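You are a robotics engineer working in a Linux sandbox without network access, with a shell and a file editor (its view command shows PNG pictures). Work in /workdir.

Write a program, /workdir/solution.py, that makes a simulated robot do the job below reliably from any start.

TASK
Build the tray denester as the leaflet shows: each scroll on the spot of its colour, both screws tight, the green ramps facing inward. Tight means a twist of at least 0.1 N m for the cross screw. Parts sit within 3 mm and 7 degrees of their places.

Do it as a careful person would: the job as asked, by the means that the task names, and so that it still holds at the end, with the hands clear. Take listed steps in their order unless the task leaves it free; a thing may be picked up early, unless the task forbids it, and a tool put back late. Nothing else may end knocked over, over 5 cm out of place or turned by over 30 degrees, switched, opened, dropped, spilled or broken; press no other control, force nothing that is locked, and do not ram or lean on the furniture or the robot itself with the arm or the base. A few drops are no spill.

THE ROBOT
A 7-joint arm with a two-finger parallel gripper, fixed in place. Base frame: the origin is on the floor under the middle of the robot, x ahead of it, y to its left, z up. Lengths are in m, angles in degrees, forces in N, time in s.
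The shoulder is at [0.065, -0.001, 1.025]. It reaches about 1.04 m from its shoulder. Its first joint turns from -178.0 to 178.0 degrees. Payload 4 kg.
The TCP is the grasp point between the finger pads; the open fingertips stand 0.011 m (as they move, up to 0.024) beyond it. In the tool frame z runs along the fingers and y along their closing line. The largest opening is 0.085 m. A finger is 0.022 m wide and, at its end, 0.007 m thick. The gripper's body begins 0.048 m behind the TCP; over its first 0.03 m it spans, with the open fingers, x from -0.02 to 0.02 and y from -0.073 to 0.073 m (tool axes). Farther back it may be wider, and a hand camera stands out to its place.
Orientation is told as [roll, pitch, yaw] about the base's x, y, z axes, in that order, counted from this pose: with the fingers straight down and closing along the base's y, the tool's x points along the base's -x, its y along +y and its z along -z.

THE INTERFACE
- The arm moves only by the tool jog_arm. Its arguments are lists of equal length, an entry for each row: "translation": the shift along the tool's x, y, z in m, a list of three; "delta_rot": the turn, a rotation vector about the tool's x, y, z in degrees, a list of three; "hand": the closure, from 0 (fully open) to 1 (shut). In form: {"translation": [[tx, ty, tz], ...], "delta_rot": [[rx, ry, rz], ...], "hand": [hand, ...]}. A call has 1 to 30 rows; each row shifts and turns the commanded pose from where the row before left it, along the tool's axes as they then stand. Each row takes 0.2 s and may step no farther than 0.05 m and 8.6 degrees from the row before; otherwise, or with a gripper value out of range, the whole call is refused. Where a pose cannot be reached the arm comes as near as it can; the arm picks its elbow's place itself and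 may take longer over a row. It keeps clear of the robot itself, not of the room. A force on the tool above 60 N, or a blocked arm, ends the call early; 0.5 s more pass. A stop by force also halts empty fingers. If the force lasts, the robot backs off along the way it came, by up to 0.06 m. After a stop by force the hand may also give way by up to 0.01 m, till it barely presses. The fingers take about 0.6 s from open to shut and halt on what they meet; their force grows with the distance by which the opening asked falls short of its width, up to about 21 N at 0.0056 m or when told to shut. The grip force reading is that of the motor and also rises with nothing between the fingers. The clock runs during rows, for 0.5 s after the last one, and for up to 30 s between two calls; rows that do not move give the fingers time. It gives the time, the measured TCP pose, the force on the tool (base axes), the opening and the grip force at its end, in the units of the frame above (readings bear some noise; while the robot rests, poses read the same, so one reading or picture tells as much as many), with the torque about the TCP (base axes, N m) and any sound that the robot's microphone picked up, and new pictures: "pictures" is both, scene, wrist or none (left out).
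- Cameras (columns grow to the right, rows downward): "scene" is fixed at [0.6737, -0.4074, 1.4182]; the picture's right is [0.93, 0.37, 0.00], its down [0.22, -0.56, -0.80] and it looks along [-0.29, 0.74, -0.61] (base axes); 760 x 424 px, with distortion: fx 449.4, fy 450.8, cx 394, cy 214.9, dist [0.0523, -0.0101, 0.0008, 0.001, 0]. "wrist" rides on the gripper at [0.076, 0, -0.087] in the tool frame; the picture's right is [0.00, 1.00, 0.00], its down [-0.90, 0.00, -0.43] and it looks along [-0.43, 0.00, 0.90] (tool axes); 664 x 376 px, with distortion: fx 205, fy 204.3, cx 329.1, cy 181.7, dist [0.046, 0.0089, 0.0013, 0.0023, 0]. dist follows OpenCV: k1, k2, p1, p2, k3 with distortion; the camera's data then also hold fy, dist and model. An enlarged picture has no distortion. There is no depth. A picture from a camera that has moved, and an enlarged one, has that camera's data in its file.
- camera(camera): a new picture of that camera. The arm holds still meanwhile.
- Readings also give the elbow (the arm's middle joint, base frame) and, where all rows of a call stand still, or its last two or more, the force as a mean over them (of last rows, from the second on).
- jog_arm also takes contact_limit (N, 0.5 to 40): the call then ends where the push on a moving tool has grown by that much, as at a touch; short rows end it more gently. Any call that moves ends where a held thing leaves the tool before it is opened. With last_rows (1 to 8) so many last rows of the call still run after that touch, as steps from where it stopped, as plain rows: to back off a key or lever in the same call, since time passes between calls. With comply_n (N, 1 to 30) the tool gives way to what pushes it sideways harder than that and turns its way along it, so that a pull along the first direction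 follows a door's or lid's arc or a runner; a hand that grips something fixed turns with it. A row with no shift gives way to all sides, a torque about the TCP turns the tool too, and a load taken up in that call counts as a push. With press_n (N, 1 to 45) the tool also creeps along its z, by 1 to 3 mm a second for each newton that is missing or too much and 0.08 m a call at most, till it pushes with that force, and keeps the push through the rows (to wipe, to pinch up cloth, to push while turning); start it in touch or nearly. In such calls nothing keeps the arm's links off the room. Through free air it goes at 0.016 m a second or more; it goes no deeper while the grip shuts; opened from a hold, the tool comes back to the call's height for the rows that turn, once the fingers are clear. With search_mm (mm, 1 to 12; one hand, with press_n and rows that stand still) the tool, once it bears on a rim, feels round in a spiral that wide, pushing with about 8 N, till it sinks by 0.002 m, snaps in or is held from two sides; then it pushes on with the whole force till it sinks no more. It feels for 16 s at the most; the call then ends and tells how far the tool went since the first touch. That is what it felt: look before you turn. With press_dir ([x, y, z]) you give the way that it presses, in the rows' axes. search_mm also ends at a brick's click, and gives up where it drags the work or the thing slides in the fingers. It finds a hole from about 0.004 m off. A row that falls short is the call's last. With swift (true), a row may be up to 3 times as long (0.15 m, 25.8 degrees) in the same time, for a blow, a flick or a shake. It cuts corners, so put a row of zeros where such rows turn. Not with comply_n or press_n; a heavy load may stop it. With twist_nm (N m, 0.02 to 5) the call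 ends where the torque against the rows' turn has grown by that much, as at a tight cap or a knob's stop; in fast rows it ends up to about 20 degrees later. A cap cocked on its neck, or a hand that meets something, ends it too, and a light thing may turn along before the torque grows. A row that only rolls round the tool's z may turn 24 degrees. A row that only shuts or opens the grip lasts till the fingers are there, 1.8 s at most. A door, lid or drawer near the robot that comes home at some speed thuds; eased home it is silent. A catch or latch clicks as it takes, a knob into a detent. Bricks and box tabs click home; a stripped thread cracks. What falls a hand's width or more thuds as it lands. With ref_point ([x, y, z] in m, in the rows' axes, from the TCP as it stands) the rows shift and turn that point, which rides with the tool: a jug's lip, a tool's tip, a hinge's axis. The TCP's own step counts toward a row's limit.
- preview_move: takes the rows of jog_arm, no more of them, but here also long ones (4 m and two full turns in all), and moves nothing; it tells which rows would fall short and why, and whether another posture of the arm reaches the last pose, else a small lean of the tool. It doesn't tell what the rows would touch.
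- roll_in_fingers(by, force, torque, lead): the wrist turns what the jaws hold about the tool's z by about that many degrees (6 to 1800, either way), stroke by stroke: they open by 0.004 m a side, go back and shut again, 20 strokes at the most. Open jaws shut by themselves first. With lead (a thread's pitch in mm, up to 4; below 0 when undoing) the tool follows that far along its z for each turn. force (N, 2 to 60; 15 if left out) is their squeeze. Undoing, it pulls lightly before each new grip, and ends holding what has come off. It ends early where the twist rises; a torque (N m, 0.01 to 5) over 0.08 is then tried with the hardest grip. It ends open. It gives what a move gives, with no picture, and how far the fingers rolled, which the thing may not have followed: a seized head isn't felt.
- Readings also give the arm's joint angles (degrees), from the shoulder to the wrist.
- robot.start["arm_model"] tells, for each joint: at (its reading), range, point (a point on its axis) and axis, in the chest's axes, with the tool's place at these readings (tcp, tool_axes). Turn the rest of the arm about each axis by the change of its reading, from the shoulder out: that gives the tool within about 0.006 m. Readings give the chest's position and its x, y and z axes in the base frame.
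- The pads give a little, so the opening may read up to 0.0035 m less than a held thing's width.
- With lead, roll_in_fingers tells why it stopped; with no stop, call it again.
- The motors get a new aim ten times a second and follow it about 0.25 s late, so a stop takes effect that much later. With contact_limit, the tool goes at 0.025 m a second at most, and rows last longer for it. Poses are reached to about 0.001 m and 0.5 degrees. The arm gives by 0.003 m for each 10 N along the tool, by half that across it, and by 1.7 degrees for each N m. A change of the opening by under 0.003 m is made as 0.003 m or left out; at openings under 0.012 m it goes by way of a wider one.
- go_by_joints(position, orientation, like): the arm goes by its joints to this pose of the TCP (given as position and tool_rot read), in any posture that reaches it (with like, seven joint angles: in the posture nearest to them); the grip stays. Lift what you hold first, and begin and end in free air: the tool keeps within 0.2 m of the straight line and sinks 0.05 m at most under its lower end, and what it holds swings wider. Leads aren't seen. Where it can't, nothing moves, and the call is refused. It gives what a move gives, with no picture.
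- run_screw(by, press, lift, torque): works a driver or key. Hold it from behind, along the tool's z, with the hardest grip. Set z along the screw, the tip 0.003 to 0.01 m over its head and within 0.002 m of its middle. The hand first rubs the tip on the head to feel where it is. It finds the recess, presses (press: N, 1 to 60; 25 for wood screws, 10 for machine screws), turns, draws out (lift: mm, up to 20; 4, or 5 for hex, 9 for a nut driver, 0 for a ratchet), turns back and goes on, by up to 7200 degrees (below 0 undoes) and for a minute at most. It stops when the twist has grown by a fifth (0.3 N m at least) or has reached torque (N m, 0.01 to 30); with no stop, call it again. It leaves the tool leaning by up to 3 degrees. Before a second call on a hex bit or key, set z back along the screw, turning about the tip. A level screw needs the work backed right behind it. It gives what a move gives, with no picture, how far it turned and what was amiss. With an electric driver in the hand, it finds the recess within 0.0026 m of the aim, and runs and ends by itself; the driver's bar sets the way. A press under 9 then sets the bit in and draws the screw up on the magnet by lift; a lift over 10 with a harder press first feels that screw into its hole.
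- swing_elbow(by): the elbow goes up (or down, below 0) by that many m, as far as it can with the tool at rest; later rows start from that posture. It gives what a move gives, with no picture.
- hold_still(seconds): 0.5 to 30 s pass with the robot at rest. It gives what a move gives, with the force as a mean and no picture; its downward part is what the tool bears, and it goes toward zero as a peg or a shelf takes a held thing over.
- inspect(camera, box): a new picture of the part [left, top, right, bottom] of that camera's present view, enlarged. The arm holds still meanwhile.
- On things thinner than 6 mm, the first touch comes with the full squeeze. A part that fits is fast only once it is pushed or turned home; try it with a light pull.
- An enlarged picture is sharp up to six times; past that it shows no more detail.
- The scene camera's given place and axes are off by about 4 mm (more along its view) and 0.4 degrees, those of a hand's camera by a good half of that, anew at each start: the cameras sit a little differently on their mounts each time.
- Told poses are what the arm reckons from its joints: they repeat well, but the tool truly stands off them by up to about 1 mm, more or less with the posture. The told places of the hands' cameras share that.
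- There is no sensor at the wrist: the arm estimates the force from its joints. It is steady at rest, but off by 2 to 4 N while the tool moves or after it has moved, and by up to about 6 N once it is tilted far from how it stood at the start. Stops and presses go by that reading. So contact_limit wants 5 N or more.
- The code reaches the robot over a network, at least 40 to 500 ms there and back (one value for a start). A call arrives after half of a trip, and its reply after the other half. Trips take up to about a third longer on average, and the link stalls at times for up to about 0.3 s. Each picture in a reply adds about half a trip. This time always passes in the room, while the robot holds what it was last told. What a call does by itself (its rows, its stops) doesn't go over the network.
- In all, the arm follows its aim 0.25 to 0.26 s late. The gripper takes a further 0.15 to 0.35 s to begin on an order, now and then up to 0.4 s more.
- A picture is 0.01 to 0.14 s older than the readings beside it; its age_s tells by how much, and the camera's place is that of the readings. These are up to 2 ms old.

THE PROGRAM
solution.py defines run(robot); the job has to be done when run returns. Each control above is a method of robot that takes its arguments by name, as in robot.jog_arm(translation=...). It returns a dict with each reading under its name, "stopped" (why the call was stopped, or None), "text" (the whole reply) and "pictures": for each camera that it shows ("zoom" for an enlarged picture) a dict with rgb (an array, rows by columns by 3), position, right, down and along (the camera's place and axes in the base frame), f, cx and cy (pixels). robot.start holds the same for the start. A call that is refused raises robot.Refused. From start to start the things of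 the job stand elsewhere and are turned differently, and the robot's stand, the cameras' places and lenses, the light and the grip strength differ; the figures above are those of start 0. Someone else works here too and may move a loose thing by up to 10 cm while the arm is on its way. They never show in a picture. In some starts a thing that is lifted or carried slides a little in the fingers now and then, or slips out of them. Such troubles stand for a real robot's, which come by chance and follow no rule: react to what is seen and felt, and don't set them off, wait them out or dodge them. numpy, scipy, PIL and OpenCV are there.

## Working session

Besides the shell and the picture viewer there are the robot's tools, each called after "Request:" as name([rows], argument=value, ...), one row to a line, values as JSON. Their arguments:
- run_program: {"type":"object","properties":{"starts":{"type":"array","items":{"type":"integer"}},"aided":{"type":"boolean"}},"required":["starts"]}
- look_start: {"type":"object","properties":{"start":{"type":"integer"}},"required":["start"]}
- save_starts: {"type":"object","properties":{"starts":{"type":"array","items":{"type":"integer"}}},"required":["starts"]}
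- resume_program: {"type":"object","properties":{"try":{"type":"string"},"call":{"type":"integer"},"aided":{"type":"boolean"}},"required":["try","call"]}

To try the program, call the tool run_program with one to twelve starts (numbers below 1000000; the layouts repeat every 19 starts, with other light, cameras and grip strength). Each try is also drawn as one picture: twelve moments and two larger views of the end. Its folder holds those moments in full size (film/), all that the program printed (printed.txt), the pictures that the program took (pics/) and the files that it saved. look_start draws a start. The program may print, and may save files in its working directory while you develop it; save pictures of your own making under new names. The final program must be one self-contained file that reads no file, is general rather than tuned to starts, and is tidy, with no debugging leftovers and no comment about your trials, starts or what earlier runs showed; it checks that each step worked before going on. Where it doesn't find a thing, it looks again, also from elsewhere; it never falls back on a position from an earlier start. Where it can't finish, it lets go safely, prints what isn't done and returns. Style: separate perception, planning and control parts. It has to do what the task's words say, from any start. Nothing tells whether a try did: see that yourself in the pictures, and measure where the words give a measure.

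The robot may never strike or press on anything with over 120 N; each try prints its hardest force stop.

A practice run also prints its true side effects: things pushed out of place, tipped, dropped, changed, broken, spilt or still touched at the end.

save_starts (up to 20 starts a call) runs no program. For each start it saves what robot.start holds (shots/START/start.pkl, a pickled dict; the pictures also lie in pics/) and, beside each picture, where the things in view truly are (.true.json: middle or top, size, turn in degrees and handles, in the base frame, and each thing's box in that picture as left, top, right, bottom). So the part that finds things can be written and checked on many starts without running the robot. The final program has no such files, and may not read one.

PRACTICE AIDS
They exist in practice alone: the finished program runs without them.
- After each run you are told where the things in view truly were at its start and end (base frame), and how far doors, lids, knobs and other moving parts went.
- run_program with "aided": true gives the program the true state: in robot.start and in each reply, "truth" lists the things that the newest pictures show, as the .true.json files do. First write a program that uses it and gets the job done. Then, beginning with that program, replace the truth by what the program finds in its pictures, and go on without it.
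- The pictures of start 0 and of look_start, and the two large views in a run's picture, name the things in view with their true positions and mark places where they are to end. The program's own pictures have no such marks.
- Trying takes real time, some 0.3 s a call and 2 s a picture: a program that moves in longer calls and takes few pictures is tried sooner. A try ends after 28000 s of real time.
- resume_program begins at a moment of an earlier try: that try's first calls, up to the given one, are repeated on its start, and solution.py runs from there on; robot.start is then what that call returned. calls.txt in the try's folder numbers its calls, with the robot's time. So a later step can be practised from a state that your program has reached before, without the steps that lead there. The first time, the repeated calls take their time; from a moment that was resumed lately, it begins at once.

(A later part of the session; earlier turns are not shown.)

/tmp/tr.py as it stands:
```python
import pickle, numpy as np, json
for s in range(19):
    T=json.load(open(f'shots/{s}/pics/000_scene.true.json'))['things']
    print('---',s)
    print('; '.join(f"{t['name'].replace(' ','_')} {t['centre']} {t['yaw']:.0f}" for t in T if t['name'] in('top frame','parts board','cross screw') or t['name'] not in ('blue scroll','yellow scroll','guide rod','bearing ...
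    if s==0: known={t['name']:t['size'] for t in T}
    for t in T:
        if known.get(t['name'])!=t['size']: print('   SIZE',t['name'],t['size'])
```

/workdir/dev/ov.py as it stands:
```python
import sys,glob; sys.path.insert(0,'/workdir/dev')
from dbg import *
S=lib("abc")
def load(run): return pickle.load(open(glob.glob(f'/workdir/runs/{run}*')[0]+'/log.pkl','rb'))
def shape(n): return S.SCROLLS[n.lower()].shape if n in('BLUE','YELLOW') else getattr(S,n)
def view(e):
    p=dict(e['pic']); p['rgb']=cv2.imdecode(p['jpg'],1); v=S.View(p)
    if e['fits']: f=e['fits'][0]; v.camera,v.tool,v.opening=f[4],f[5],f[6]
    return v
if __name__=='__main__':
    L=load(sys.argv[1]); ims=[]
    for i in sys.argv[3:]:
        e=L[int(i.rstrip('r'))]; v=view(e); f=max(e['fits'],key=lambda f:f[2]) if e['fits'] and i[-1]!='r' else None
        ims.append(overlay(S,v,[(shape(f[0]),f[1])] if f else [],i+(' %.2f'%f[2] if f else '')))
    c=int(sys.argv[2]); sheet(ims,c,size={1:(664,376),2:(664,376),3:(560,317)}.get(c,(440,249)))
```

```bash
cd /workdir && cat src/f_job.py | sed -n 1,505p
```

```text
# ======================================================================================
# The job
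# ======================================================================================

ATTEMPTS = 10
NUDGES = [at(), at()] + [at(yaw=yaw) @ at(x=far) @ at(yaw=-yaw) for far, yaws in ((1.3, (0, 180, 90, 270)), (2.2, ROUND))
                         for yaw in yaws]
STROKE = 130.0  # the driver turns from this far to one side of the wrist's middle to the other
TIGHT = 0.3     # N m, with room for the arm's rough reading


class Scout:
    """Takes the hand round the bench and finds things."""

    def __init__(self, arm, workplace):
        self.arm, self.eyes, self.workplace = arm, Eyes(arm), workplace

    def travel(self, goal, part=None):
        """Goes to a pose, with the empty hand or with a part."""
        arm = self.arm
        if part is None and arm.contorted:
            arm.straighten()
        arm.go(Planner(self.workplace).way(arm.aim, goal, arm.roll, arm.opening, part))
        arm.lift_elbow()

    def stand_back(self, pose):
        """Goes to a pose to look from, or to above it if something stands there."""
        planner = Planner(self.workplace)
        self.travel(within_reach(planner.skimming([pose], hand_points(round(self.arm.opening)), BENCH_HEIGHT)[0]))

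    def find_base(self):
        """Finds the base and, from three sides of it, how the hand's camera sits."""
        arm, eyes = self.arm, self.eyes
        for place in self.base_places():
            self.travel(look_pose(place))
            for guess, _ in spot(eyes.wrist(), BASE_PATTERN, at(*place), 250, range(0, 180, 3))[:1]:
                if guess[:3, 1] @ (guess[:3, 3] - SHOULDER) < 0:
                    guess = guess @ at(yaw=180)
                guess, views = raised(guess, PLATE_HEIGHT), []
                for yaw, height in ((0, 85), (0, 200), (-90, 140), (180, 200), (180, 85)):
                    arm.swing(within_reach(guess @ at(z=height, yaw=yaw) @ DOWN @ at(x=-35)))
                    views.append(eyes.wrist(BASE, guess, 12))
                try:
                    base, mount = calibrate(views, guess, eyes.mount)
                    base = raised(base, self.feel_post(base))
                except Trouble as trouble:
                    print(trouble)
                    continue
                self.workplace.base, eyes.mount = refine(views, base, mount, 0.01)
                return
        raise Trouble("the base wasn't found")

    def get_bearings(self):
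        """Finds the base, and the leaflet from before and after the hand has gone aside to the first board."""
        workplace, first = self.workplace, self.eyes.scene()
        self.arm.lift_elbow()
        self.find_base()
        self.locate(workplace.stage)
        workplace.leaflet = find_leaflet([first, self.eyes.scene()], raised(workplace.base, -PLATE_HEIGHT))

    def base_places(self):
        middle = at(*SHOULDER[:2], BENCH_HEIGHT)
        for guess, _ in spot(self.eyes.scene(), BASE_PATTERN, middle, 900, range(0, 180, 4), 5):
            yield guess[:3, 3]
        for yaw in (45, 0, 90, -45):
            yield (middle @ at(yaw=yaw) @ at(x=550))[:3, 3]

    def feel_post(self, base):
        """How much higher than thought the base is, by a touch on its near post."""
        touch = base @ at(*POST + FINGERTIP * UP, 180) @ DOWN
        self.arm.open_to(0)
        self.arm.move(raised(touch, 30))
        self.arm.settle(raised(touch, 14))
        height = self.arm.feel(raised(touch, -14), 6) - 14
        self.arm.rise(30)
        self.arm.open_to(85)
        if height < -12:
            raise Trouble("the base's post wasn't felt")
        return height

    def pattern_of(self, holder):
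        """A holder's colours; those of a board include what still stands on it."""
        return holder.pattern + [(part.kind.colour, part.rest[2, 3] + 25, [(*part.rest[:2, 3], 12, 12, 1)])
                                 for part in self.workplace.parts
                                 if part.holder is holder and holder.shape is BOARD and part.kind.colour and part.at_rest]

    def likely_places(self, holder):
        """Where it was last seen, where the scene camera suggests, and then all along the bench."""
        bench = raised(self.workplace.base, -PLATE_HEIGHT)
        if holder.pose is not None:
            yield holder.pose[:3, 3]
        for guess, score in spot(self.eyes.scene(), self.pattern_of(holder), bench, 600, range(0, 360, 6), 4):
            if score > 0.4:
                yield guess[:3, 3]
        for y, x in product((30, -110, 170), (330, -330)):
            yield (bench @ at(x, y))[:3, 3]

    def locate(self, holder):
        """Looks where a holder lies now; tells whether that is a new place."""
        for place in self.likely_places(holder):
            for _ in range(3):
                self.stand_back(look_pose(place))
                found = sight(self.eyes.wrist(), holder, self.pattern_of(holder), at(*place), 220)
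                if found is None:
                    break
                off, place = length(found[:3, 3] - place), found[:3, 3]
                if off < 70:
                    moved = holder.pose is None or (abs(untwist(inverse(holder.pose) @ found)) > (5, 5, 5, 2, 2, 2)).any()
                    holder.pose = found if moved else holder.pose
                    return moved
        raise Trouble(f"the {holder.name} wasn't found")

    def look_at(self, kind, guess, play):
        """The pose of a part that should be near `guess`, or None if it isn't there."""
        view = self.eyes.wrist(kind.shape, guess, 12)
        level = guess @ inverse(DRIVER_LYING) if kind is DRIVERS else guess
        search = span(7, 1), span(7, 1), [0], [0], [0], span(4, 2) if play[5] > 1 else [0]
        pose, support = fit(view, kind.shape, guess, play, search, level)
        return pose if support > kind.clarity and has_colour(view, kind, pose) else None

    def look_at_held(self, part, play):
        """Notes how a part sits in the hand; gives the view, in which the part hides what lies behind it."""
        tool, shape = self.arm.pose, part.kind.whole
        guess, pads = tool @ part.held, tool @ at(z=14)
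        view = self.eyes.wrist(shape, guess, 18)
        pose, support = fit(view, shape, guess, play, frame=pads)
        if support < 0.8:
            search = span(3, 1.5), [0], span(15, 1.5), [0], span(21, 1.5), [0]
            other, other_support = fit(view, shape, guess, (1, 0.7, 2, 0.7, 3, 0.7), search, pads)
            if other_support > support + 0.15:
                pose, support = other, other_support
        if support > 0.4:
            part.held = inverse(tool) @ pose
        view.screens = [(shape, tool @ part.held)]
        return view

    def seat_offset(self, view, part):
        """How far a part's seat shows from where it should be."""
        workplace = self.workplace
        if part.kind is SCREWS:
            landmark, expected = BAR, workplace.base @ at(*part.seat[:2, 3], POST[2])
        else:
            landmark, expected = BASE, workplace.base
            view.screens += [(other.kind.shape, workplace.pose_of(other)) for other in workplace.parts if other.placed]
        seen, support = fit(view, landmark, expected, (1, 1, 0.01, 0.01, 0.01, 0.01))
        return (seen[:2, 3] - expected[:2, 3]) * (support > 0.5)

    def look_at_tip(self, tip):
        """A view of the driver's tip over a bar, and the tip's place in the tool's frame."""
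        guess = self.arm.pose @ at(*tip) @ DOWN
        view = self.eyes.wrist(BIT, guess, 22)
        search = span(14, 0.5), span(2, 0.5), [0], [0], [0], [0]
        pose, support = fit(view, BIT, guess, (2, 1, 0.01, 0.01, 0.01, 0.01), search)
        return view, (inverse(self.arm.pose) @ pose)[:3, 3] if support > 0.6 else tip

    def survey(self, part, point, shown, radius):
        """Looks at a disc of radius `shown` from three sides for a part whose middle is within `radius` of it.

        Gives the views and what they suggest, the likeliest first.
        """
        workplace, views = self.workplace, []
        for pose in survey_poses(point):
            self.stand_back(pose)
            views.append(self.eyes.wrist(Shape(marks=[circle(0, 0, 0, shown, 10)]), at(*point), 0))
        relief = workplace.relief(part.holder if part.kind is FRAMES else None)
        return views, recognise(views, part.kind, point, radius, relief, workplace.niches(part))

    def search(self, part):
        """The pose of a part that isn't where it belongs: looks round where it was last, then farther off."""
        kind, workplace = part.kind, self.workplace
        self.arm.open_to(85)
        for holder in workplace.holders:
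            if holder.shape is BOARD or holder.pose is None:
                with suppress(Trouble):
                    self.locate(holder)
        radius, size = min(45 * (1 + kind.astray.cell), 140), length(np.ptp(kind.whole.surface, axis=0)) / 2
        doubtful = []
        for point in search_points(part.last_near, radius):
            guesses = [pose for merit, pose in self.survey(part, point, radius, radius)[1] if merit > 0.4]
            middles = [carry(pose, kind.whole.middle[None])[0] for pose in guesses]
            for k in thinned(middles, 30)[:2] if middles else ():
                views, found = self.survey(part, middles[k], size + 25, 20 + 0.4 * size)
                for merit, pose in found[:1]:
                    if kind in SCROLLS.values() and pose[2, 2] > 0.9:
                        pose = with_spin(views, kind, pose)
                    doubtful.append((merit - 0.1 * sum(length(middles[k] - miss) < 15 + size / 2 for miss in part.misses), pose))
                    if doubtful[-1][0] > 0.6:
                        return pose
        merit, pose = max(doubtful, key=lambda pair: pair[0], default=(0, None))
        if merit < 0.42:
            raise Lost(f"the {kind.name} wasn't found")
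        return pose

    def find(self, part):
        if not part.at_rest:
            return part.kind.astray.righted(self.search(part))
        self.arm.open_to(part.kind.width + APPROACH_GAP)
        self.locate(part.holder)
        return self.workplace.pose_of(part)


class Job:
    """Handles the parts and the driver."""

    def __init__(self, robot):
        self.arm, self.workplace = Arm(robot), Workplace()
        self.scout = Scout(self.arm, self.workplace)
        self.loose = [part for part in self.workplace.parts if part.kind is SCREWS]
        self.second_chance = False  # whether what is held may stay in the hand after a trouble

    # ---- Taking and setting down

    def grasp(self, part, grip, way_out=()):
        """Comes down on a part from above it, takes it, draws it along a way if there is one, and lifts it off."""
        arm, pose = self.arm, grip.tool @ grip.held
        part.last_near = carry(pose, part.kind.whole.middle[None])[0]
        self.workplace.failed.append(grip.tool)
        arm.settle(raised(grip.tool, 36))
        if arm.feel(grip.tool, 10) > 3:
            raise Trouble("the fingers met something on their way down")
        if not arm.close_on(grip.width):
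            part.misses.append(part.last_near)
            arm.open_to(grip.opening)
            raise Trouble("the fingers didn't close on it")
        self.workplace.failed.pop()
        part.held, part.last_near, self.second_chance = inverse(arm.pose) @ pose, None, True
        if way_out:
            arm.follow(way_out, contact_limit=15)
        arm.rise(18 + part.kind.astray.hole)

    def pick(self, part, pose):
        """Takes a part that stands upright, after a last look at it; tells whether there is a grip for that."""
        kind, planner = part.kind, Planner(self.workplace, part)
        grip = planner.driver_grip(pose) if kind is DRIVERS else planner.upright_grip(part, pose)
        if grip is None:
            return False
        self.arm.open_to(grip.opening)
        self.scout.travel(within_reach(raised(grip.tool, HOVER)))
        seen, at_rest = self.scout.look_at(kind, pose, kind.play), part.at_rest
        if seen is None and at_rest:
            part.last_near = carry(pose, kind.whole.middle[None])[0]
            if self.scout.locate(part.holder):
                part.last_near = None
            raise Trouble("it isn't where it was")
        if at_rest:
            part.rest = inverse(part.holder.pose) @ seen
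        if seen is not None:
            grip.tool = seen @ inverse(grip.held)
        self.grasp(part, grip)
        return True

    def lower_into(self, part, place, depth, seat):
        """Carries a held part over a place and feels it in by `depth`; `seat` tells whether that is its seat."""
        arm, scout = self.arm, self.scout
        play = (1.5, 0.7, 0.7, 0.01, 0.01, 0.7) if seat else (0.7, 0.7, 0.7, 0.01, 2, 0.5)
        nudges = NUDGES[:2] + [at(yaw=yaw) for yaw in (7, -7) if part.kind in SCROLLS.values()] + NUDGES[2:]
        scout.travel(raised(place @ inverse(part.held), depth + 15), part)
        for nudge in nudges[:8] if seat else nudges:
            view = scout.look_at_held(part, play)
            goal = at(*scout.seat_offset(view, part) if seat else ()) @ place @ nudge @ inverse(part.held)
            arm.settle(raised(goal, depth + 4))
            if arm.feel(raised(goal, -3), 8) < 5:
                return
            arm.move(raised(goal, depth + 15), 6)
        self.workplace.failed.append(goal)
        raise Trouble("it doesn't go in")

    def set_down(self, part, place):
        """Carries a held part over a place and lowers it till it rests there."""
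        goal = place @ inverse(part.held)
        self.scout.travel(within_reach(raised(goal, 35)), part)
        self.arm.feel(raised(goal, -6), 6)

    def release(self, part):
        """Opens the hand and lifts it off; till it is seen, the part is only known to be near."""
        part.last_near, part.held = carry(self.arm.pose @ part.held, part.kind.whole.middle[None])[0], None
        self.arm.open_to((self.arm.load or part.kind.width) + RELEASE_GAP)
        self.arm.rise(55, 10)

    def put_back(self, part):
        """Takes a held part back to its holder."""
        kind, above = part.kind, part.kind.astray.fall
        grip = Grip(None, part.held, self.arm.load, None)
        home, _ = Planner(self.workplace).setting(grip, self.workplace.homes(part), above, 10 if kind is DRIVERS else 4)
        if home is None:
            raise Trouble("it can't go back to its holder as it is held")
        if kind.astray.hole:
            self.lower_into(part, raised(home, above), kind.astray.hole - above, False)
        else:
            self.set_down(part, home)
        self.release(part)
        if kind.astray.hole:
            part.rest, part.last_near = inverse(part.holder.pose) @ home, None

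    def retrieve(self, part, pose):
        """Takes a stray part back to its holder, or else moves it to where it can be taken better."""
        arm, planner = self.arm, Planner(self.workplace, part)
        part.last_near = carry(pose, part.kind.whole.middle[None])[0]
        grip, laid = planner.retrieval(part, pose)
        if grip is None:
            self.drag(part, planner.dragging(part, pose))
            return
        arm.open_to(grip.opening)
        self.scout.travel(within_reach(raised(grip.tool, 45)))
        self.grasp(part, grip, planner.freeing(part, grip))
        if laid is None:
            self.put_back(part)
        else:
            self.set_down(part, laid)
            self.release(part)

    def drag(self, part, poses):
        """Draws a part into the open under the shut fingertips."""
        if poses is None:
            part.misses.append(part.last_near)
            raise Trouble("the fingers can't get at it")
        arm, (start, end) = self.arm, poses
        self.workplace.failed.append(start)
        arm.open_to(0)
        self.scout.travel(within_reach(raised(start, 30)))
        pressing = arm.feel(raised(start, -5), 6) - 7.5
        arm.follow([raised(start, pressing)], loaded=True)
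        arm.follow(route(arm.aim, raised(end, pressing), 3), loaded=True, contact_limit=15)
        arm.rise(40)

    def recover(self, part):
        """Gets the hand clear after a trouble. What is well held is kept once; all else is lowered and let go."""
        arm = self.arm
        arm.pause()
        if arm.load and self.second_chance:
            self.second_chance = False
        elif part.held is not None:
            arm.load = None
            part.last_near = carry(arm.pose @ part.held, part.kind.whole.middle[None])[0]
            if arm.closure == 1 and arm.opening > 2.5:
                arm.feel(raised(arm.aim, BENCH_HEIGHT + FINGERTIP - arm.aim[2, 3]), 6)
                arm.open_to(arm.opening + APPROACH_GAP)
            part.held = None
        arm.rise(40)

    def persist(self, part, step):
        """Repeats a step with a part till the step tells that it is done."""
        troubled = False
        for _ in range(ATTEMPTS):
            try:
                if troubled:
                    self.recover(part)
                troubled = False
                if step(part):
                    return
            except Trouble as trouble:
                print(f"The {part.kind.name}: {trouble}.")
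                troubled = True
        self.second_chance = False
        self.recover(part)
        raise Lost(f"the {part.kind.name} gave too much trouble")

    # ---- The parts

    def sits(self, part, pose):
        """Whether a part at this pose is in its seat."""
        off = inverse(self.workplace.base @ part.seat) @ pose
        turned = min(abs(wrapped(yaw_of(off) - spin)) for spin in part.kind.spins)
        return (length(off[:2, 3]) < 3 and -7 < off[2, 3] < 3 and angle_between(off[:3, 2], UP) < 6
                and (part.kind.astray.round or turned < 6))

    def fit_part(self, part):
        """One go at bringing a part to its seat; tells whether it is seen there."""
        kind, workplace, scout = part.kind, self.workplace, self.scout
        if part.held is not None:
            self.put_back(part)
            return False
        pose = scout.find(part)
        if not self.sits(part, pose):
            if not self.pick(part, pose):
                self.retrieve(part, pose)
                return False
            seat, _ = Planner(workplace).seating(part, part.held)
            if seat is None:
                raise Trouble("its seat is out of reach as it is held")
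            self.lower_into(part, seat, kind.depth, True)
            if kind is SCREWS:
                self.arm.roll_in(1620)
                seat = raised(seat, -3)
            self.release(part)
            pose = scout.look_at(kind, seat, np.maximum(kind.play, (0, 0, 2, 0, 0, 0)))
        if pose is None or not self.sits(part, pose):
            raise Trouble("it doesn't show in its seat")
        part.placed, part.last_near = True, None
        return True

    # ---- The driver

    def swing_driver(self, driver, slant):
        """Swings the driver between the pads to a slant."""
        arm, held = self.arm, driver.held
        above, beside, *swing = pivot_poses(self.workplace.base, held, slant)
        if abs(slant_of(held)) > 30:
            self.scout.travel(above, driver)
        else:
            arm.swing(above)
        arm.settle(beside, 10)
        arm.move(swing[0], 5)
        arm.follow(swing[1:])
        driver.held = turned_about(pivot_of(held), (0, slant_of(held) - slant, 0), held)
        arm.rise(62, 15)

    def gauge(self, driver, screw):
        """Touches the bar beside a screw to note where the driver's tip is; gives the screw's foot on the bar."""
        arm, base, tip = self.arm, self.workplace.base, driver.held[:3, 3]
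        frame = driving_frame(carry(base, np.array([[18, screw.seat[1, 3], BAR_TOP]]))[0], yaw_of(base), tip)
        arm.swing(driving_pose(frame, tip, 14))
        _, tip = self.scout.look_at_tip(tip)
        arm.settle(driving_pose(frame, tip, 12))
        tip = tip + (arm.feel(driving_pose(frame, tip, -10), 6) - 10) * UP
        view, driver.held[:3, 3] = self.scout.look_at_tip(tip)
        seat = raised(base @ screw.seat, -3.5)
        head, support = fit(view, SCREW, seat, (1, 1, 0.01, 0.01, 0.01, 0.01),
                            (span(3, 0.5), span(3, 0.5), [0], [0], [0], [0]))
        arm.rise(14)
        return np.r_[(head if support > 0.6 else seat)[:2, 3], frame[2, 3]]

    def drive(self, foot, tip):
        """One stroke of the driver; tells whether the screw is tight after it."""
        arm = self.arm
        frame = driving_frame(foot, bearing(foot - SHOULDER) - 180, tip)
        arm.swing(driving_pose(frame, tip, 12, STROKE))
        arm.settle(driving_pose(frame, tip, 12, STROKE))
        pressing = arm.feel(driving_pose(frame, tip, -4, STROKE), 6) - 9
        arm.follow([driving_pose(frame, tip, pressing, STROKE)], loaded=True)
        stopped = arm.follow([driving_pose(frame, tip, pressing - (STROKE - yaw) / 360, yaw)
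                              for yaw in np.linspace(STROKE, -STROKE, 31)[1:]], loaded=True, twist_nm=0.3)
        tight = False
        if stopped:
            yaw = yaw_of(inverse(frame) @ arm.pose @ DOWN)
            for more in (0, 6, 12, 18, 24, 30):
                arm.follow([driving_pose(frame, tip, pressing - 0.7, yaw - more)], loaded=True)
                tight = arm.twist_felt() > TIGHT and more > 0
                if tight:
                    break
            arm.follow([driving_pose(frame, tip, pressing, yaw - more + 4)], loaded=True)
        arm.move(raised(arm.aim, 12 - pressing), 3)
        return tight

    def tighten(self, driver, screw):
        for _ in range(4):
            foot = self.gauge(driver, screw)
            if any(self.drive(foot, driver.held[:3, 3]) for _ in range(3)):
                self.loose.remove(screw)
                return

    def lies_home(self, driver, pose):
        ends = np.array([[0, 0, 0], [0, 0, 200]])
        return length(carry(pose, ends) - carry(self.workplace.pose_of(driver), ends), axis=1).max() < 35

    def use_driver(self, driver):
        """One go at tightening the screws and laying the driver back; tells whether all that is done."""
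        if driver.held is None:
            pose = self.scout.find(driver)
            if not self.loose and self.lies_home(driver, pose):
                driver.last_near = None
                return True
            if not (self.loose and self.pick(driver, pose)):
                self.retrieve(driver, pose)
                return False
            self.swing_driver(driver, 0)
            for screw in list(self.loose):
                self.tighten(driver, screw)
        home = self.workplace.pose_of(driver)
        if abs(slant_of(driver.held)) < 30:
            grip = Planner(self.workplace).driver_grip(home)
            self.swing_driver(driver, 90 if grip is None else slant_of(grip.held))
        self.put_back(driver)
        if self.scout.look_at(DRIVERS, home, DRIVERS.play) is None:
            return False
        driver.last_near = None
        return not self.loose

    def tighten_screws(self):
        try:
            self.persist(self.workplace.driver, self.use_driver)
        except Lost:
            if self.loose:
                raise
            print("The driver isn't back in its place.")

    def build(self):
        self.scout.get_bearings()
        for part in self.workplace.parts:
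            if part.kind is GUIDES and self.loose:
                self.tighten_screws()
            self.persist(part, self.fit_part)
        self.scout.stand_back(look_pose(self.workplace.base[:3, 3]))


def run(robot):
    job = Job(robot)
    try:
        job.build()
    except (Trouble, Lost) as trouble:
        missing = [part.kind.name for part in job.workplace.parts if not part.placed]
        print(f"Not finished: {trouble}. Not in place: {', '.join(missing) or 'nothing'}. "
              f"Screws not tight: {len(job.loose)}.")
```

```bash
cd /workdir && cat dev/wrap.py dev/x_trace.py dev/plan_test.py dev/layouts.py dev/ed.py dev/build.sh dev/replay.py dev/tr.py
```

```text
# ---------------- development wrapper (not part of the final program)
import pickle as _pk, time as _tm, traceback as _tb, sys as _sys
_LOG = []; _N = [0]; _OUT = []
def _note(*a):
    _OUT.append(' '.join(str(x) for x in a))
_print = print
def print(*a):
    _note('>>', *a); _print(*a)
_fit = fit
_NAMES = {id(v): k for k, v in list(globals().items()) if isinstance(v, Shape)}
_NAMES.update({id(k.shape): c.upper() for c, k in SCROLLS.items()})
def fit(view, shape, guess, spread, search=(), frame=None):
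    pose, support = _fit(view, shape, guess, spread, search, frame)
    fr = guess if frame is None else frame
    d = untwist(inverse(fr) @ pose @ inverse(guess) @ fr)
    _note('   fit', _sys._getframe(1).f_code.co_name, _NAMES.get(id(shape)), 'pic', _N[0] - 1, 'sup %.2f' % support, 'd', np.round(d, 1).tolist(), 'at', np.round(pose[:3, 3], 1).tolist())
    _LOG[-1]['fits'].append((_NAMES.get(id(shape)), pose, support, guess, view.camera, view.tool, view.opening))
    return pose, support
class _Robot:
    def __init__(s, r): s.r = r; s.start = r.start; s.Refused = r.Refused; s.k = 0; s.last = r.start
    def __getattr__(s, name):
        def call(**kw):
            r = getattr(s.r, name)(**kw); s.k += 1
            if name in ('camera', 'inspect'):
                pic = dict(list(r['pictures'].values())[0])
                pic['jpg'] = cv2.imencode('.jpg', pic.pop('rgb'), [cv2.IMWRITE_JPEG_QUALITY, 95])[1]
                _LOG.append(dict(pic=pic, call=s.k, cam=kw['camera'], fits=[], truth=r.get('truth'), position=s.last['position'], tool_rot=s.last['tool_rot'], width=s.last['gripper_width'])); _N[0] += 1
            else:
                s.last = r
                f = _sys._getframe(2); st = []
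                while f and len(st) < 3 and f.f_code.co_name != 'build': st.append(f.f_code.co_name); f = f.f_back
                _note(s.k, 't%.0f' % r['time'], name if name != 'jog_arm' else '', '<'.join(x for x in st if x != 'follow'), np.round(np.array(r['position']) * 1000, 1).tolist(), r['tool_rot'], 'w%.1f' % (r['gripper_width'] * 1000), 'F', r['force'], 'j', [int(x) for x in r['joint angles'][2:]], ('STOP ' + r['stopped'][:110]) if r['stopped'] else '', ('SOUND ' + str(r['sound'])) if r.get('sound') else '', ('rolled %s' % r['fingers rolled']) if 'fingers rolled' in r else '')
                if name == "hold_still": _OUT[-1] = '   Tz %s' % r['wrist_torque'][2]
            return r
        return call
_run = run; _init = Job.__init__; _JOB = []
def _jinit(self, robot):
    _init(self, robot); _JOB.append(self)
    if 'RESUME' in globals(): RESUME(self)
Job.__init__ = _jinit
def run(robot):
    t = _tm.time()
    try: _run(_Robot(robot))
    except Exception: print(_tb.format_exc())
    finally:
        j = _JOB[-1]
        if j.workplace.base is not None: _note("base", np.round(untwist(j.workplace.base), 3).tolist(), 'mount', np.round(untwist(j.scout.eyes.mount), 3).tolist())
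        _pk.dump(_LOG, open('log.pkl', 'wb')); open('log.txt', 'w').write('\n'.join(_OUT) + '\n')
        _print('real %.0f s, robot %.0f s, placed %d, pictures %d' % (_tm.time() - t, j.arm.reading['time'], sum(p.placed for p in j.workplace.parts), _N[0]))
_einit = Eyes.__init__
def _e(self, arm):
    if 'wrist' not in (arm.reading.get('pictures') or {}): arm.reading = dict(arm.reading, pictures={'wrist': arm.robot.r.camera(camera='wrist')['pictures']['wrist']})
    _einit(self, arm)
Eyes.__init__ = _e

# ---- dev: trace of recoveries
_rec = recognise
def recognise(views, kind, point, radius, relief, niches):
    r = _rec(views, kind, point, radius, relief, niches)
    T = [t for e in _LOG[-3:] for t in (e['truth'] or []) if kind.name.split()[-1] in t['name']]
    def d(p):
        m = carry(p, kind.whole.middle[None])[0]
        return '%s ax%s off%s' % (np.round(m).astype(int).tolist(), np.round(p[:3, 2], 2).tolist(), min([round(length(m - 1000 * np.array(t['centre']))) for t in T] or [-1]))
    _note('   REC', kind.name, 'pic', _N[0] - 3, 'r%.0f' % radius, ' ; '.join('%.2f %s' % (m, d(p)) for m, p in r[:2]))
    _LOG[-1]['rec'] = dict(kind=kind.name, point=point, radius=radius, found=r[:5], views=[(v.camera, v.tool, v.opening) for v in views],
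        state=(_JOB[-1].workplace.base, _JOB[-1].workplace.leaflet, [h.pose for h in _JOB[-1].workplace.holders], [(p.rest, p.placed, p.last_near) for p in _JOB[-1].workplace.parts + [_JOB[-1].workplace.driver]]))
    return r
_ret = Planner.retrieval
def _r(self, part, pose):
    g, laid = _ret(self, part, pose)
    _note('   PLAN', part.kind.name, 'none' if g is None else ('home' if laid is None else 'lay') + ' w%.0f/%.0f lean%.0f' % (g.width, g.opening, angle_between(g.tool[:3, 2], -UP)), 'base-rel', np.round(untwist(inverse(self.workplace.base) @ pose)).astype(int).tolist())
    return g, laid
Planner.retrieval = _r
_per = Job.persist
def _p(self, part, step):
    _note('== PART', (self.workplace.parts + [self.workplace.driver]).index(part), part.kind.name, 'call', self.arm.robot.k); _per(self, part, step)
Job.persist = _p
import sys,time; sys.path.insert(0,'/workdir/dev')
from layouts import *
for s in map(int,sys.argv[1:]):
    w=place(s); out=[]; t=time.time()
    for p in w.parts:
        if p.kind is GUIDES and p is w.parts[8]:
            d=w.driver; pl=Planner(w,d); g=pl.driver_grip(w.pose_of(d))
            out.append('DRV '+('NONE' if g is None else 'l%.0f c%.0f s%.0f'%(pl.lack(g.tool,g.opening),pl.burden(g.tool,40,g.opening),slant_of(g.held))))
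        pl=Planner(w,p); pose=w.pose_of(p); g=pl.upright_grip(p,pose)
        if g is None: out.append(p.kind.name[:5]+' NONE'); p.placed=True; continue
        lack=min(length((pose@h-g.tool)[:3]) for h,_ in p.kind.grips)
        c=pl.burden(g.tool,HOVER,g.opening); p.held=g.held; pl=Planner(w); seat,c2=pl.seating(p,g.held)
        if lack>0.5 or c>20 or c2>20 or g.opening-g.width<12: out.append('%s l%.0f g%.0f c%.0f/%.0f'%(p.kind.name.split()[-1][:3],lack,g.opening-g.width,c,c2))
        p.held=None; p.placed=True
    print(s,'%.0fs'%(time.time()-t),' | '.join(out),flush=True)
import sys,json,pickle,os,glob; sys.path.insert(0,'/workdir/dev')
from dbg import lib
S=lib('abcd')
from _lib import *
def make():
    out={}
    for s in range(19):
        st=pickle.load(open(f'/workdir/shots/{s}/start.pkl','rb')); v=View(st['pictures']['scene'])
        T=[t for f in glob.glob(f'/workdir/shots/{s}/pics/*.true.json') for t in json.load(open(f))['things']]
        b=spot(v,BASE_PATTERN,at(60,0,740),900,range(0,180,2),4)[0][0]
        if b[:3,1]@(b[:3,3]-SHOULDER)<0: b=b@at(yaw=180)
        b=at(*b[:2,3],770,round(yaw_of(b)/45)*45)
        def P(t): 
            y=t['yaw']; y=yaw_of(b)+(y-yaw_of(b)+90)%180-90
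            return at(t['centre'][0]*1000,t['centre'][1]*1000,740,y)
        H={}
        for t in T:
            if t['name']=='parts board': H['L' if t['size'][2]<0.03 else 'R']=P(t)
            if t['name']=='top frame': H['F']=P(t)
            if 'driver' in t['name']: H['D']=P(t)
        for key,name,y in(('R','bearing bar',35),('R','end guide',-35),('L','guide rod',-35),('L','scroll',35)):
            c={tuple(t['centre']):t for t in T if name in t['name']}
            if key not in H and len(c)==(2 if key=='R' else 4):
                p=P(list(c.values())[0]); p[:2,3]=np.mean(list(c),0)[:2]*1000; H[key]=p@at(x=-60*(name=='end guide'),y=y)
        print(s,untwist(b).round()[[0,1,5]],{k:untwist(inverse(b)@p).round()[[0,1,5]].tolist() for k,p in sorted(H.items())})
        for k,d in(('L',at(-300,-48,-30)),('R',at(300,-48,-30)),('F',at(-290,130,-30)),('D',at(350,20,-30,-10))): H.setdefault(k,b@d)
        H['leaf']=find_leaflet([v],raised(b,-30)); print('   leaf',untwist(inverse(b)@H['leaf']).round()[[0,1,5]]); out[s]=(b,H)
    pickle.dump(out,open('/workdir/dev/layouts.pkl','wb'))
def place(s):
    b,H=pickle.load(open('/workdir/dev/layouts.pkl','rb'))[s]; w=Workplace(); w.base=b; w.leaflet=H['leaf']
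    for h,k in zip(w.holders,'LRFD'): h.pose=H[k]
    return w
if __name__=='__main__': make()
A,B,C,D,E,F=['/workdir/src/'+n+'.py' for n in 'a_geometry b_kit c_perception d_planning e_control f_job'.split()]
def sub(f,a,b,n=1):
    s=open(f).read(); assert s.count(a)>=1,(f,a); assert n==0 or s.count(a)==n,(f,a,s.count(a)); open(f,'w').write(s.replace(a,b))
def between(f,a,b,new):
    """replaces from the start of a up to the start of b"""
    s=open(f).read(); i=s.index(a); j=s.index(b,i+1) if b else len(s); open(f,'w').write(s[:i]+new+s[j:])
#!/bin/bash
# build.sh [final | extra.py]
cd /workdir
if [ "$1" = final ]; then cat src/*.py > solution.py; else cat src/*.py dev/wrap.py $1 > solution.py; fi
python -m pyflakes solution.py 2>/dev/null; python -c "import ast;ast.parse(open('solution.py').read())"; wc -l solution.py
import sys,glob,time,pickle,cv2,numpy as np; sys.path.insert(0,'/workdir/dev')
from dbg import lib,overlay,sheet
S=lib('abcd')
from _lib import *
_L={}
def load(run):
    if run not in _L: _L.clear(); _L[run]=pickle.load(open(f'/workdir/runs/{run}/log.pkl','rb'))
    return _L[run]
def case(run,i):
    """i: index of the first of three pictures"""
    L=load(run); r=L[i+2]['rec']; views=[]
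    for e,(cam,tool,op) in zip(L[i:i+3],r['views']):
        p=dict(e['pic']); p['rgb']=cv2.imdecode(p['jpg'],1); v=View(p); v.camera,v.tool,v.opening=cam,tool,op; views.append(v)
    w=Workplace(); w.base,w.leaflet,hp,ps=r['state']
    for h,p in zip(w.holders,hp): h.pose=p
    for p,(rest,placed,near) in zip(w.parts+[w.driver],ps): p.rest,p.placed,p.last_near=rest,placed,near
    part=[p for p in w.parts+[w.driver] if p.kind.name==r['kind'] and p.last_near is not None][0]
    key=r['kind'].split()[-1]; T={}
    for e in L[i:i+3]:
        for t in e['truth'] or []:
            if key in t['name'] and (key!='scroll' or r['kind'] in t['name']): T[tuple(t['centre'])]=t
    known=[carry(w.pose_of(p),p.kind.whole.middle[None])[0] for p in w.parts if p.kind is part.kind and p is not part and (p.placed or p.at_rest)]
    T=[t for c,t in T.items() if all(length(1000*np.array(c)-k)>12 for k in known)]
    return views,w,part,r,T
def cases(run):
    return [i-2 for i,e in enumerate(load(run)) if 'rec' in e]
def runs(): return sorted(p.split('/')[-1] for p in glob.glob('/workdir/runs/03[0-9]_*'))
def show(run,i,poses,fn='/tmp/m.png'):
    views,w,part,r,T=case(run,i)
    return [overlay(S,v,[(part.kind.astray.likenesses[-1],p) for p in poses],f'{run[-2:]} {i+k}') for k,v in enumerate(views)]
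if __name__=='__main__':
    import collections
    for run in runs():
        c=collections.Counter()
        for i in cases(run):
            r=load(run)[i+2]['rec']; c[r['kind'].split()[-1]]+=1
        print(run,dict(c))
import sys,re
for run in sys.argv[2:]:
    print('#####',run); L=open(f'/workdir/runs/{run}/log.txt').read().split('\n'); blocks=[]
    for l in L:
        if l.startswith('=='): blocks.append([l])
        elif blocks: blocks[-1].append(l)
    for b in blocks:
        if sys.argv[1]!='all' and sys.argv[1] not in b[0]: continue
        ev=[l for l in b if re.match(r'\s+(DROP|REC|PLAN)|>>',l)]
        if not ev: continue
        print(b[0]); out=[]
        for l in b[1:]:
            if re.match(r'\s+REC',l):
                m=re.match(r'\s+REC .*? pic (\d+) (r\d+) ?(.*)',l); f=m[3].split(' ; ')[0]
                f=re.sub(r' ax\[.*?, .*?, (.*?)\]',r' z\1',f).replace(', ',',')
                out.append(f'p{m[1]}{m[2]} {f}')
            elif re.match(r'\s+(DROP|PLAN)',l): out.append(re.sub(r'(blue|yellow|cross|bearing|end|guide|top) \w+ |base-rel ','',l.strip()).replace(', ',','))
            elif l.startswith('>>'): out.append('!!'+l.split(': ')[1][:28] if ': ' in l else l)
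            elif 'feel<lower_into' in l: out.append('in')
            elif 'feel<drag' in l: out.append('drag')
            elif 'feel<set_down' in l: out.append('set')
        print('   ',' | '.join(out)[:1500])
```

```bash
cd /workdir && cat dev/x_sab.py dev/ev.py dev/pics.py; ls dev runs | head -150
```

```text
# ---- dev: lets go of parts on the way, to practise getting them back
_travel = Scout.travel; _SAB = {}
def _t(self, goal, part=None):
    arm, w = self.arm, self.workplace
    if not _SAB:
        _SAB['rng'] = np.random.default_rng(int(np.asarray(arm.robot.start['pictures']['scene']['rgb'], np.int64).sum()) + SEED)
        _SAB['todo'] = {p: _SAB['rng'].random() for k, p in enumerate(w.parts + [w.driver]) if _SAB['rng'].random() < CHANCE[k]}
    if part not in _SAB['todo'] or part.kind is DRIVERS and len(_JOB[-1].loose) == 2 and _SAB['rng'].random() < 0.4: return _travel(self, goal, part)
    poses = Planner(w).way(arm.aim, goal, arm.roll, arm.opening, part); k = max(1, int(_SAB['todo'].pop(part) * (len(poses) - 3)))
    arm.go(poses[:k]); width, arm.load = arm.load, None
    _note('   DROP', part.kind.name, 'base-rel', np.round(carry(inverse(w.base) @ arm.pose @ part.held, part.kind.whole.middle[None])[0]).astype(int).tolist())
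    arm.closure = float(np.clip(1 - (width + 5) / 85, 0, 1)); arm.follow(poses[k:k + 3]); arm.open_to(0)
    raise Trouble("let go for practice")
Scout.travel = _t
SEED = 0
CHANCE = [0.25] * 4 + [0.25] * 2 + [0.3] * 2 + [0.4] * 2 + [0.3] * 4 + [0.5, 0.5]
import sys; sys.path.insert(0,'/workdir/dev')
from replay import *
def mid(k,p): return carry(p,k.whole.middle[None])[0]
def off(k,p,T): return min([length(mid(k,p)-1000*np.array(t['centre'])) for t in T if 'rod' in k.name or 'rod' not in t['name']] or [999])
def one(run,i):
    views,w,part,r,T=case(run,i); t=time.time(); k=part.kind
    f=recognise(views,k,r['point'],r['radius'],w.relief(part.holder if k is FRAMES else None),w.niches(part))
    tr=[x for x in f if off(k,x[1],T)<8]; fa=[x for x in f if off(k,x[1],T)>=8]
    d=lambda x:'%.2f z%.2f off%.0f'%(x[0],x[1][2,2],off(k,x[1],T))
    print(run[-2:],i,k.name,'r%.0f'%r['radius'],'old',d(r['found'][0]) if r['found'] else '-','| TRUE',d(tr[0]) if tr else '-','| FALSE',(d(fa[0]),np.round(mid(k,fa[0][1])).tolist()) if fa else '-','%.0fs'%(time.time()-t),flush=True)
    return f
if __name__=='__main__':
    for a in sys.argv[1:]:
        s,ii=a.split(':')
        for i in ii.split(','): one((s if '_' in s else '030_start'+s),int(i))
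"""pics.py COLS run:idx[r] ... -> /tmp/m.png"""
import sys; sys.path.insert(0,'/workdir/dev')
from ov import *
ims=[]; C={}
for a in sys.argv[2:]:
    run,i=a.split(':')
    if '_' not in run: run='031_start'+run
    if run not in C: C[run]=load(run)
    e=C[run][int(i.rstrip('r'))]; v=view(e); f=max(e['fits'][:2],key=lambda f:f[2]) if e['fits'] and i[-1]!='r' else None
    ims.append(overlay(S,v,[(shape(f[0]),f[1])] if f and f[0] else [],a+(' %.2f'%f[2] if f else '')))
    for t in e['truth'] or []:
        if e['fits'] and np.linalg.norm(1000*np.array(t['centre'])-1000*np.array(e['position']))<60: print(a,t['name'],t['centre'],t.get('size'),'tcp',e['position'])
c=int(sys.argv[1]); sheet(ims,c,size={1:(664,376),2:(664,376),3:(560,317)}.get(c,(440,249)))
dev:
build.sh
dbg.py
drops.py
ed.py
ev.py
layouts.pkl
layouts.py
lib0.py
lib1.py
meas.py
mlog.py
mont.py
ov.py
pics.py
plan_test.py
replay.py
stray_test.py
tr.py
wrap.py
x_drops.py
x_sab.py
x_trace.py

runs:
002_start0
003_start0
004_start0
005_start0
006_start0
007_start0
008_start0
009_start0
010_start0
011_start0
012_start0
013_start0
014_start0
015_start0
016_start0
017_start0
018_start0
019_start0
020_start0
021_start0
022_start0
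022_start1
022_start2
023_start2
024_start2
025_start1
026_start1
027_start11
027_start3
027_start4
027_start5
027_start6
027_start8
028_start1
028_start5
028_start6
029_start11
029_start2
029_start3
029_start4
029_start5
029_start8
030_start20
030_start21
030_start26
030_start28
030_start30
030_start32
030_start33
030_start35
030_start36
030_start37
031_start40
031_start41
031_start42
031_start43
031_start44
031_start45
031_start46
031_start47
031_start48
031_start49
031_start50
031_start51
```

```bash
cd /workdir && python dev/tr.py all 031_start4{0,1,2,3,4,5,6,7,8,9} 031_start50 031_start51 | cut -c1-700; grep -h "STOP" runs/031_start*/log.txt | grep -v "feel\|drive" | cut -c1-260 | head -40
```

```text
##### 031_start40
== PART 0 blue scroll call 24
    !!it has slipped from the fing | p20r135 0.86 [315,343,764] z1.0 off1 | p23r34 0.89 [315,344,764] z1.0 off0 | in
== PART 12 guide rod call 475
    !!it has slipped from the fing | p90r135 0.73 [218,378,743] z0.01 off3 | p93r48 0.71 [219,378,746] z0.0 off0 | PLAN lay w12/25 lean9 [-207,-138,-24,104,-38,104] | set | p98r135 0.69 [161,539,766] z0.01 off1 | p101r48 0.72 [161,539,766] z0.01 off1 | PLAN home w12/25 lean27 [-378,-111,-5,-127,-1,-127] | in | in | in
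##### 031_start41
##### 031_start42
== PART 3 blue scroll call 80
    !!it has slipped from the fing | p32r135 0.36 [347,348,779] z0.9 off82 | p35r135  | p38r135 -0.15 [355,415,850] z0.26 off103 | p41r135  | p44r135 -0.15 [267,266,829] z0.16 off144 | p47r135 -0.15 [551,256,859] z0.31 off152 | !!the blue scroll wasn't found
##### 031_start43
== PART 0 blue scroll call 25
    !!it has slipped from the fing | p20r135 0.32 [414,276,779] z0.94 off281 | p23r135 0.12 [559,352,808] z0.99 off402 | p26r135 0.05 [91,494,795] z-0.45 off23 | p29r135 0.41 [567,309,776] z0.83 off416 | p32r34 0.34 [571,314,781] z0.86 off419 | p35r135 -0.04 [51,461,812] z0.75 off48 | p38r135 -0.15 [235,168,856] z0.16 off253 | !!the blue scroll wasn't found
##### 031_start44
== PART 0 blue scroll call 24
    !!it isn't where it was. | p21r135 0.85 [183,492,784] z1.0 off1 | p24r34 0.90 [183,493,784] z1.0 off1 | PLAN home w35/48 lean18 [-210,-127,-10,0,1,3] | set | p29r135 0.85 [165,456,784] z1.0 off0 | p32r34 0.90 [166,456,785] z1.0 off1 | in
== PART 15 driver call 234
    !!it has slipped from the fing | p70r140 0.79 [609,371,764] z-0.13 off5 | p73r62 0.80 [609,371,763] z-0.14 off5 | PLAN driver home w32/45 lean9 [77,76,7,-132,-7,-115] | set | p78r140 0.81 [647,357,752] z0.06 off3 | p81r62 0.83 [647,357,750] z0.05 off5 | set
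== PART 9 end guide call 475
    in | in | !!the arm doesn't get there. | in | in | in | in | in | in | in | in | in | in | in | in | in | in | !!it doesn't go in. | p120r140 0.88 [563,173,773] z0.16 off2 | p123r36 0.87 [563,173,774] z0.17 off1 | PLAN home w40/54 lean45 [313,-101,-1,-20,-79,-27] | in | in
== PART 11 guide rod call 630
    !!a move was cut short | !!a move was cut short | p143r135 0.70 [136,533,745] z-0.0 off1 | p146r48 0.69 [136,533,742] z0.05 off4 | PLAN home w12/25 lean27 [-258,-64,-31,59,-72,62] | in | in | in | in | in | in | in | in | in | in | in | in | in | in | !!it doesn't go in. | !!it can't go back to its hold | p165r135 0.69 [644,81,832] z1.0 off2 | p168r48 0.72 [644,81,831] z1.0 off2 | in
== PART 12 guide rod call 789
    !!it isn't where it was. | p179r135 0.36 [642,171,763] z0.33 off286 | p182r135 0.33 [682,111,757] z0.01 off358 | p185r135 0.41 [644,369,764] z-0.32 off157 | p188r48 0.39 [637,374,770] z0.46 off147 | p191r135 0.54 [855,-15,742] z0.01 off558 | p194r48 0.58 [849,-62,741] z-0.02 off592 | p197r48 0.56 [871,-43,740] z0.01 off590 | p200r135 0.32 [377,173,746] z-0.13 off297 | p203r135 0.40 [553,-1,786] z0.44 off423 | p206r48 0.35 [556,2,785] z-0.43 off421 | p209r135 0.38 [505,112,756] z0.01 off316 | PLAN none [653,22,-27,70,-70,69] | !!the fingers can't get at it. | p214r135 0.51 [839,-76,740] z-0.03 off597 | p217r48 0.44 [833,-41,780] z0.53 off560 | p220r48 0.57 [873,-36,741] z-0.03 off585 | p2
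##### 031_start45
##### 031_start46
##### 031_start47
== PART 1 yellow scroll call 42
    !!the arm doesn't get there. | set | p25r135 0.76 [165,404,779] z-0.02 off2 | p28r34 0.79 [165,404,778] z-0.01 off1 | PLAN lay w35/48 lean0 [-280,-163,8,-114,-26,-112] | set | p33r135 0.74 [205,352,777] z0.01 off2 | p36r34 0.80 [206,352,778] z-0.02 off1 | PLAN home w35/48 lean45 [-170,-153,8,17,-90,16] | set | p41r135 0.86 [168,402,784] z1.0 off1 | p44r34 0.87 [167,403,784] z1.0 off1 | in
== PART 14 top frame call 545
    !!it has slipped from the fing | p114r140 0.15 [353,557,752] z1.0 off74 | p117r140 -0.03 [432,510,902] z0.89 off105 | p120r140 0.04 [457,532,793] z0.92 off69 | p123r140 0.00 [513,311,937] z0.87 off277 | p126r140 0.05 [341,540,782] z0.78 off57 | p129r140 -0.15 [642,289,972] z0.87 off382 | p132r140 0.00 [420,213,948] z0.87 off342 | !!the top frame wasn't found. 
##### 031_start48
== PART 15 driver call 171
    !!it has slipped from the fing | p55r140 0.78 [416,381,800] z-0.04 off4 | p58r62 0.80 [416,382,800] z-0.03 off3 | !!the robot refused a move | !!it has slipped from the fing | p68r140 0.35 [252,415,760] z0.2 off165 | p71r140 0.39 [352,632,768] z-0.2 off221 | p74r140  | p77r140 0.51 [571,351,751] z0.14 off227 | p80r62 0.46 [529,394,748] z0.07 off184 | p83r62 0.36 [523,404,777] z0.34 off161 | p86r140 0.36 [144,342,768] z-0.05 off-1 | p89r140 0.36 [481,334,810] z0.5 off205 | p92r140 0.80 [292,380,752] z0.05 off5 | p95r62 0.83 [291,380,751] z0.06 off3 | !!it has slipped from the fing | p107r140 0.37 [445,378,799] z0.56 off34 | p110r140 0.44 [527,394,779] z0.42 off-1 | p113r62 0.33 [479,443,7
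== PART 8 end guide call 853
    !!the arm doesn't get there. | in | !!it isn't where it was. | p219r140 0.84 [676,10,787] z-0.01 off1 | p222r36 0.83 [675,9,788] z-0.01 off0 | PLAN home w40/53 lean27 [348,-67,18,6,90,-7] | in | !!the arm doesn't get there. | in | !!it isn't where it was. | p235r140 0.82 [668,16,786] z-0.0 off2 | p238r36 0.81 [668,16,788] z-0.02 off0 | PLAN home w40/53 lean27 [338,-70,18,3,91,-2] | in | !!the arm doesn't get there. | in | !!the end guide gave too much 
##### 031_start49
== PART 0 blue scroll call 24
    !!it has slipped from the fing | p20r135 0.87 [344,350,764] z1.0 off1 | p23r34 0.91 [344,350,764] z1.0 off1 | in
== PART 6 cross screw call 172
    !!it has slipped from the fing | p53r90 0.89 [642,205,771] z1.0 off1 | p56r25 0.85 [642,205,771] z1.0 off1 | in
== PART 15 driver call 236
    set | p79r140 0.82 [769,188,753] z0.04 off3 | p82r62 0.82 [769,188,752] z0.06 off3
##### 031_start50
== PART 6 cross screw call 135
    !!it has slipped from the fing | p45r90 0.65 [501,277,743] z-0.87 off4 | p48r25 0.64 [498,278,744] z0.27 off1 | PLAN home w10/23 lean36 [157,-62,-29,-95,-22,-126] | in | in
== PART 8 end guide call 400
    !!it has slipped from the fing | p75r140 0.71 [388,463,761] z0.01 off1 | p78r36 0.68 [388,464,759] z0.01 off1 | PLAN none [-41,-36,-11,3,-124,-125] | drag | p83r140 0.78 [413,449,760] z-0.0 off1 | p86r36 0.74 [413,449,760] z-0.01 off1 | PLAN home w24/37 lean27 [-12,-29,-11,5,-125,-124] | in | !!it has slipped from the fing | p94r140 0.84 [612,170,778] z0.47 off1 | p97r36 0.82 [612,171,779] z0.48 off1 | PLAN home w40/53 lean36 [351,-48,-7,87,7,-146] | in | in | in | in
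##### 031_start51
36 t74  go<travel [316.3, 341.6, 815.1] [0.1, 0.0, -9.6] w0.0 F [-0.6, 0.8, 0.7] j [-2, 108, 1, 37, 115] STOP stopped in row 1: the held thing left the tool; the commanded pose is now the measured one  
486 t1248  go<travel [316.0, 434.5, 903.7] [-0.3, -0.1, -134.4] w0.0 F [-1.2, 0.8, 1.1] j [-6, 86, 4, 59, -17] STOP stopped in row 19: the held thing left the tool; the commanded pose is now the measured one  
36 t63  go<travel [292.9, 286.7, 815.4] [0.1, -0.3, 169.0] w0.0 F [-0.3, -0.5, 0.3] j [13, 119, -12, 32, -48] STOP stopped in row 12: the held thing left the tool; the commanded pose is now the measured one  
246 t732  go<travel [642.9, 342.4, 817.0] [-3.7, -8.6, 156.5] w0.0 F [1.1, -3.3, -1.5] j [14, 38, -22, 80, -43] STOP stopped in row 8: the held thing left the tool; the commanded pose is now the measured one  
645 t1664  go<move [405.4, 534.7, 918.6] [-0.3, 22.1, -134.9] w8.1 F [0.6, -2.3, 0.5] j [8, 83, 0, 38, -13] STOP stopped in row 1: the arm was blocked; the commanded pose is now the measured one  
652 t1676  go<move [166.2, 558.0, 884.0] [0.0, 23.8, -149.2] w8.1 F [-0.2, -3.3, 0.1] j [27, 93, 5, 38, -60] STOP stopped in row 1: the force on the tool passed its limit at 69 N (the readings are from after the stop); the c  
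246 t600  go<swing [450.2, 306.4, 1000.1] [0.0, 0.1, -100.9] w0.0 F [-0.4, -1.2, 2.0] j [1, 78, 0, 73, 41] STOP stopped in row 16: the held thing left the tool; the commanded pose is now the measured one  
585 t1569  go<travel [438.3, 326.4, 917.7] [-35.5, 29.7, -100.0] w0.0 F [0.0, 0.4, 2.6] j [0, 78, -39, 82, 87] STOP stopped in row 12: the held thing left the tool; the commanded pose is now the measured one  
35 t73  go<travel [364.6, 338.3, 814.5] [-0.1, 0.1, -13.0] w0.0 F [-0.2, -0.2, -1.4] j [0, 102, 0, 40, 119] STOP stopped in row 16: the held thing left the tool; the commanded pose is now the measured one  
182 t459  go<move [642.3, 205.0, 827.3] [0.2, 0.1, -138.6] w0.0 F [-0.8, -0.4, -2.2] j [-2, 63, 1, 63, 21] STOP stopped in row 6: the held thing left the tool; the commanded pose is now the measured one  
146 t288  go<travel [547.7, 279.8, 832.3] [0.1, 0.0, -169.4] w0.0 F [0.9, -2.0, -0.3] j [7, 78, -6, 56, -14] STOP stopped in row 6: the held thing left the tool; the commanded pose is now the measured one  
412 t1009  go<travel [359.9, 494.5, 859.7] [0.1, -0.3, -45.2] w0.0 F [1.3, -1.3, 2.2] j [-23, 72, 19, 63, 62] STOP stopped in row 16: the held thing left the tool; the commanded pose is now the measured one  
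484 t1298  go<travel [597.7, 196.7, 849.5] [-0.3, 0.1, 139.2] w19.6 F [0.4, -1.1, 0.5] j [10, 75, -8, 59, -54] STOP stopped in row 7: the held thing left the tool; the commanded pose is now the measured one  
147 t284 roll_in_fingers roll_in<fit_part<persist [536.3, 409.5, 848.2] [-0.1, -0.1, -144.4] w0.0 F [0.0, -0.5, 1.2] j [9, 59, -8, 68, 0] STOP the grip shut on nothing  rolled 190.0
```

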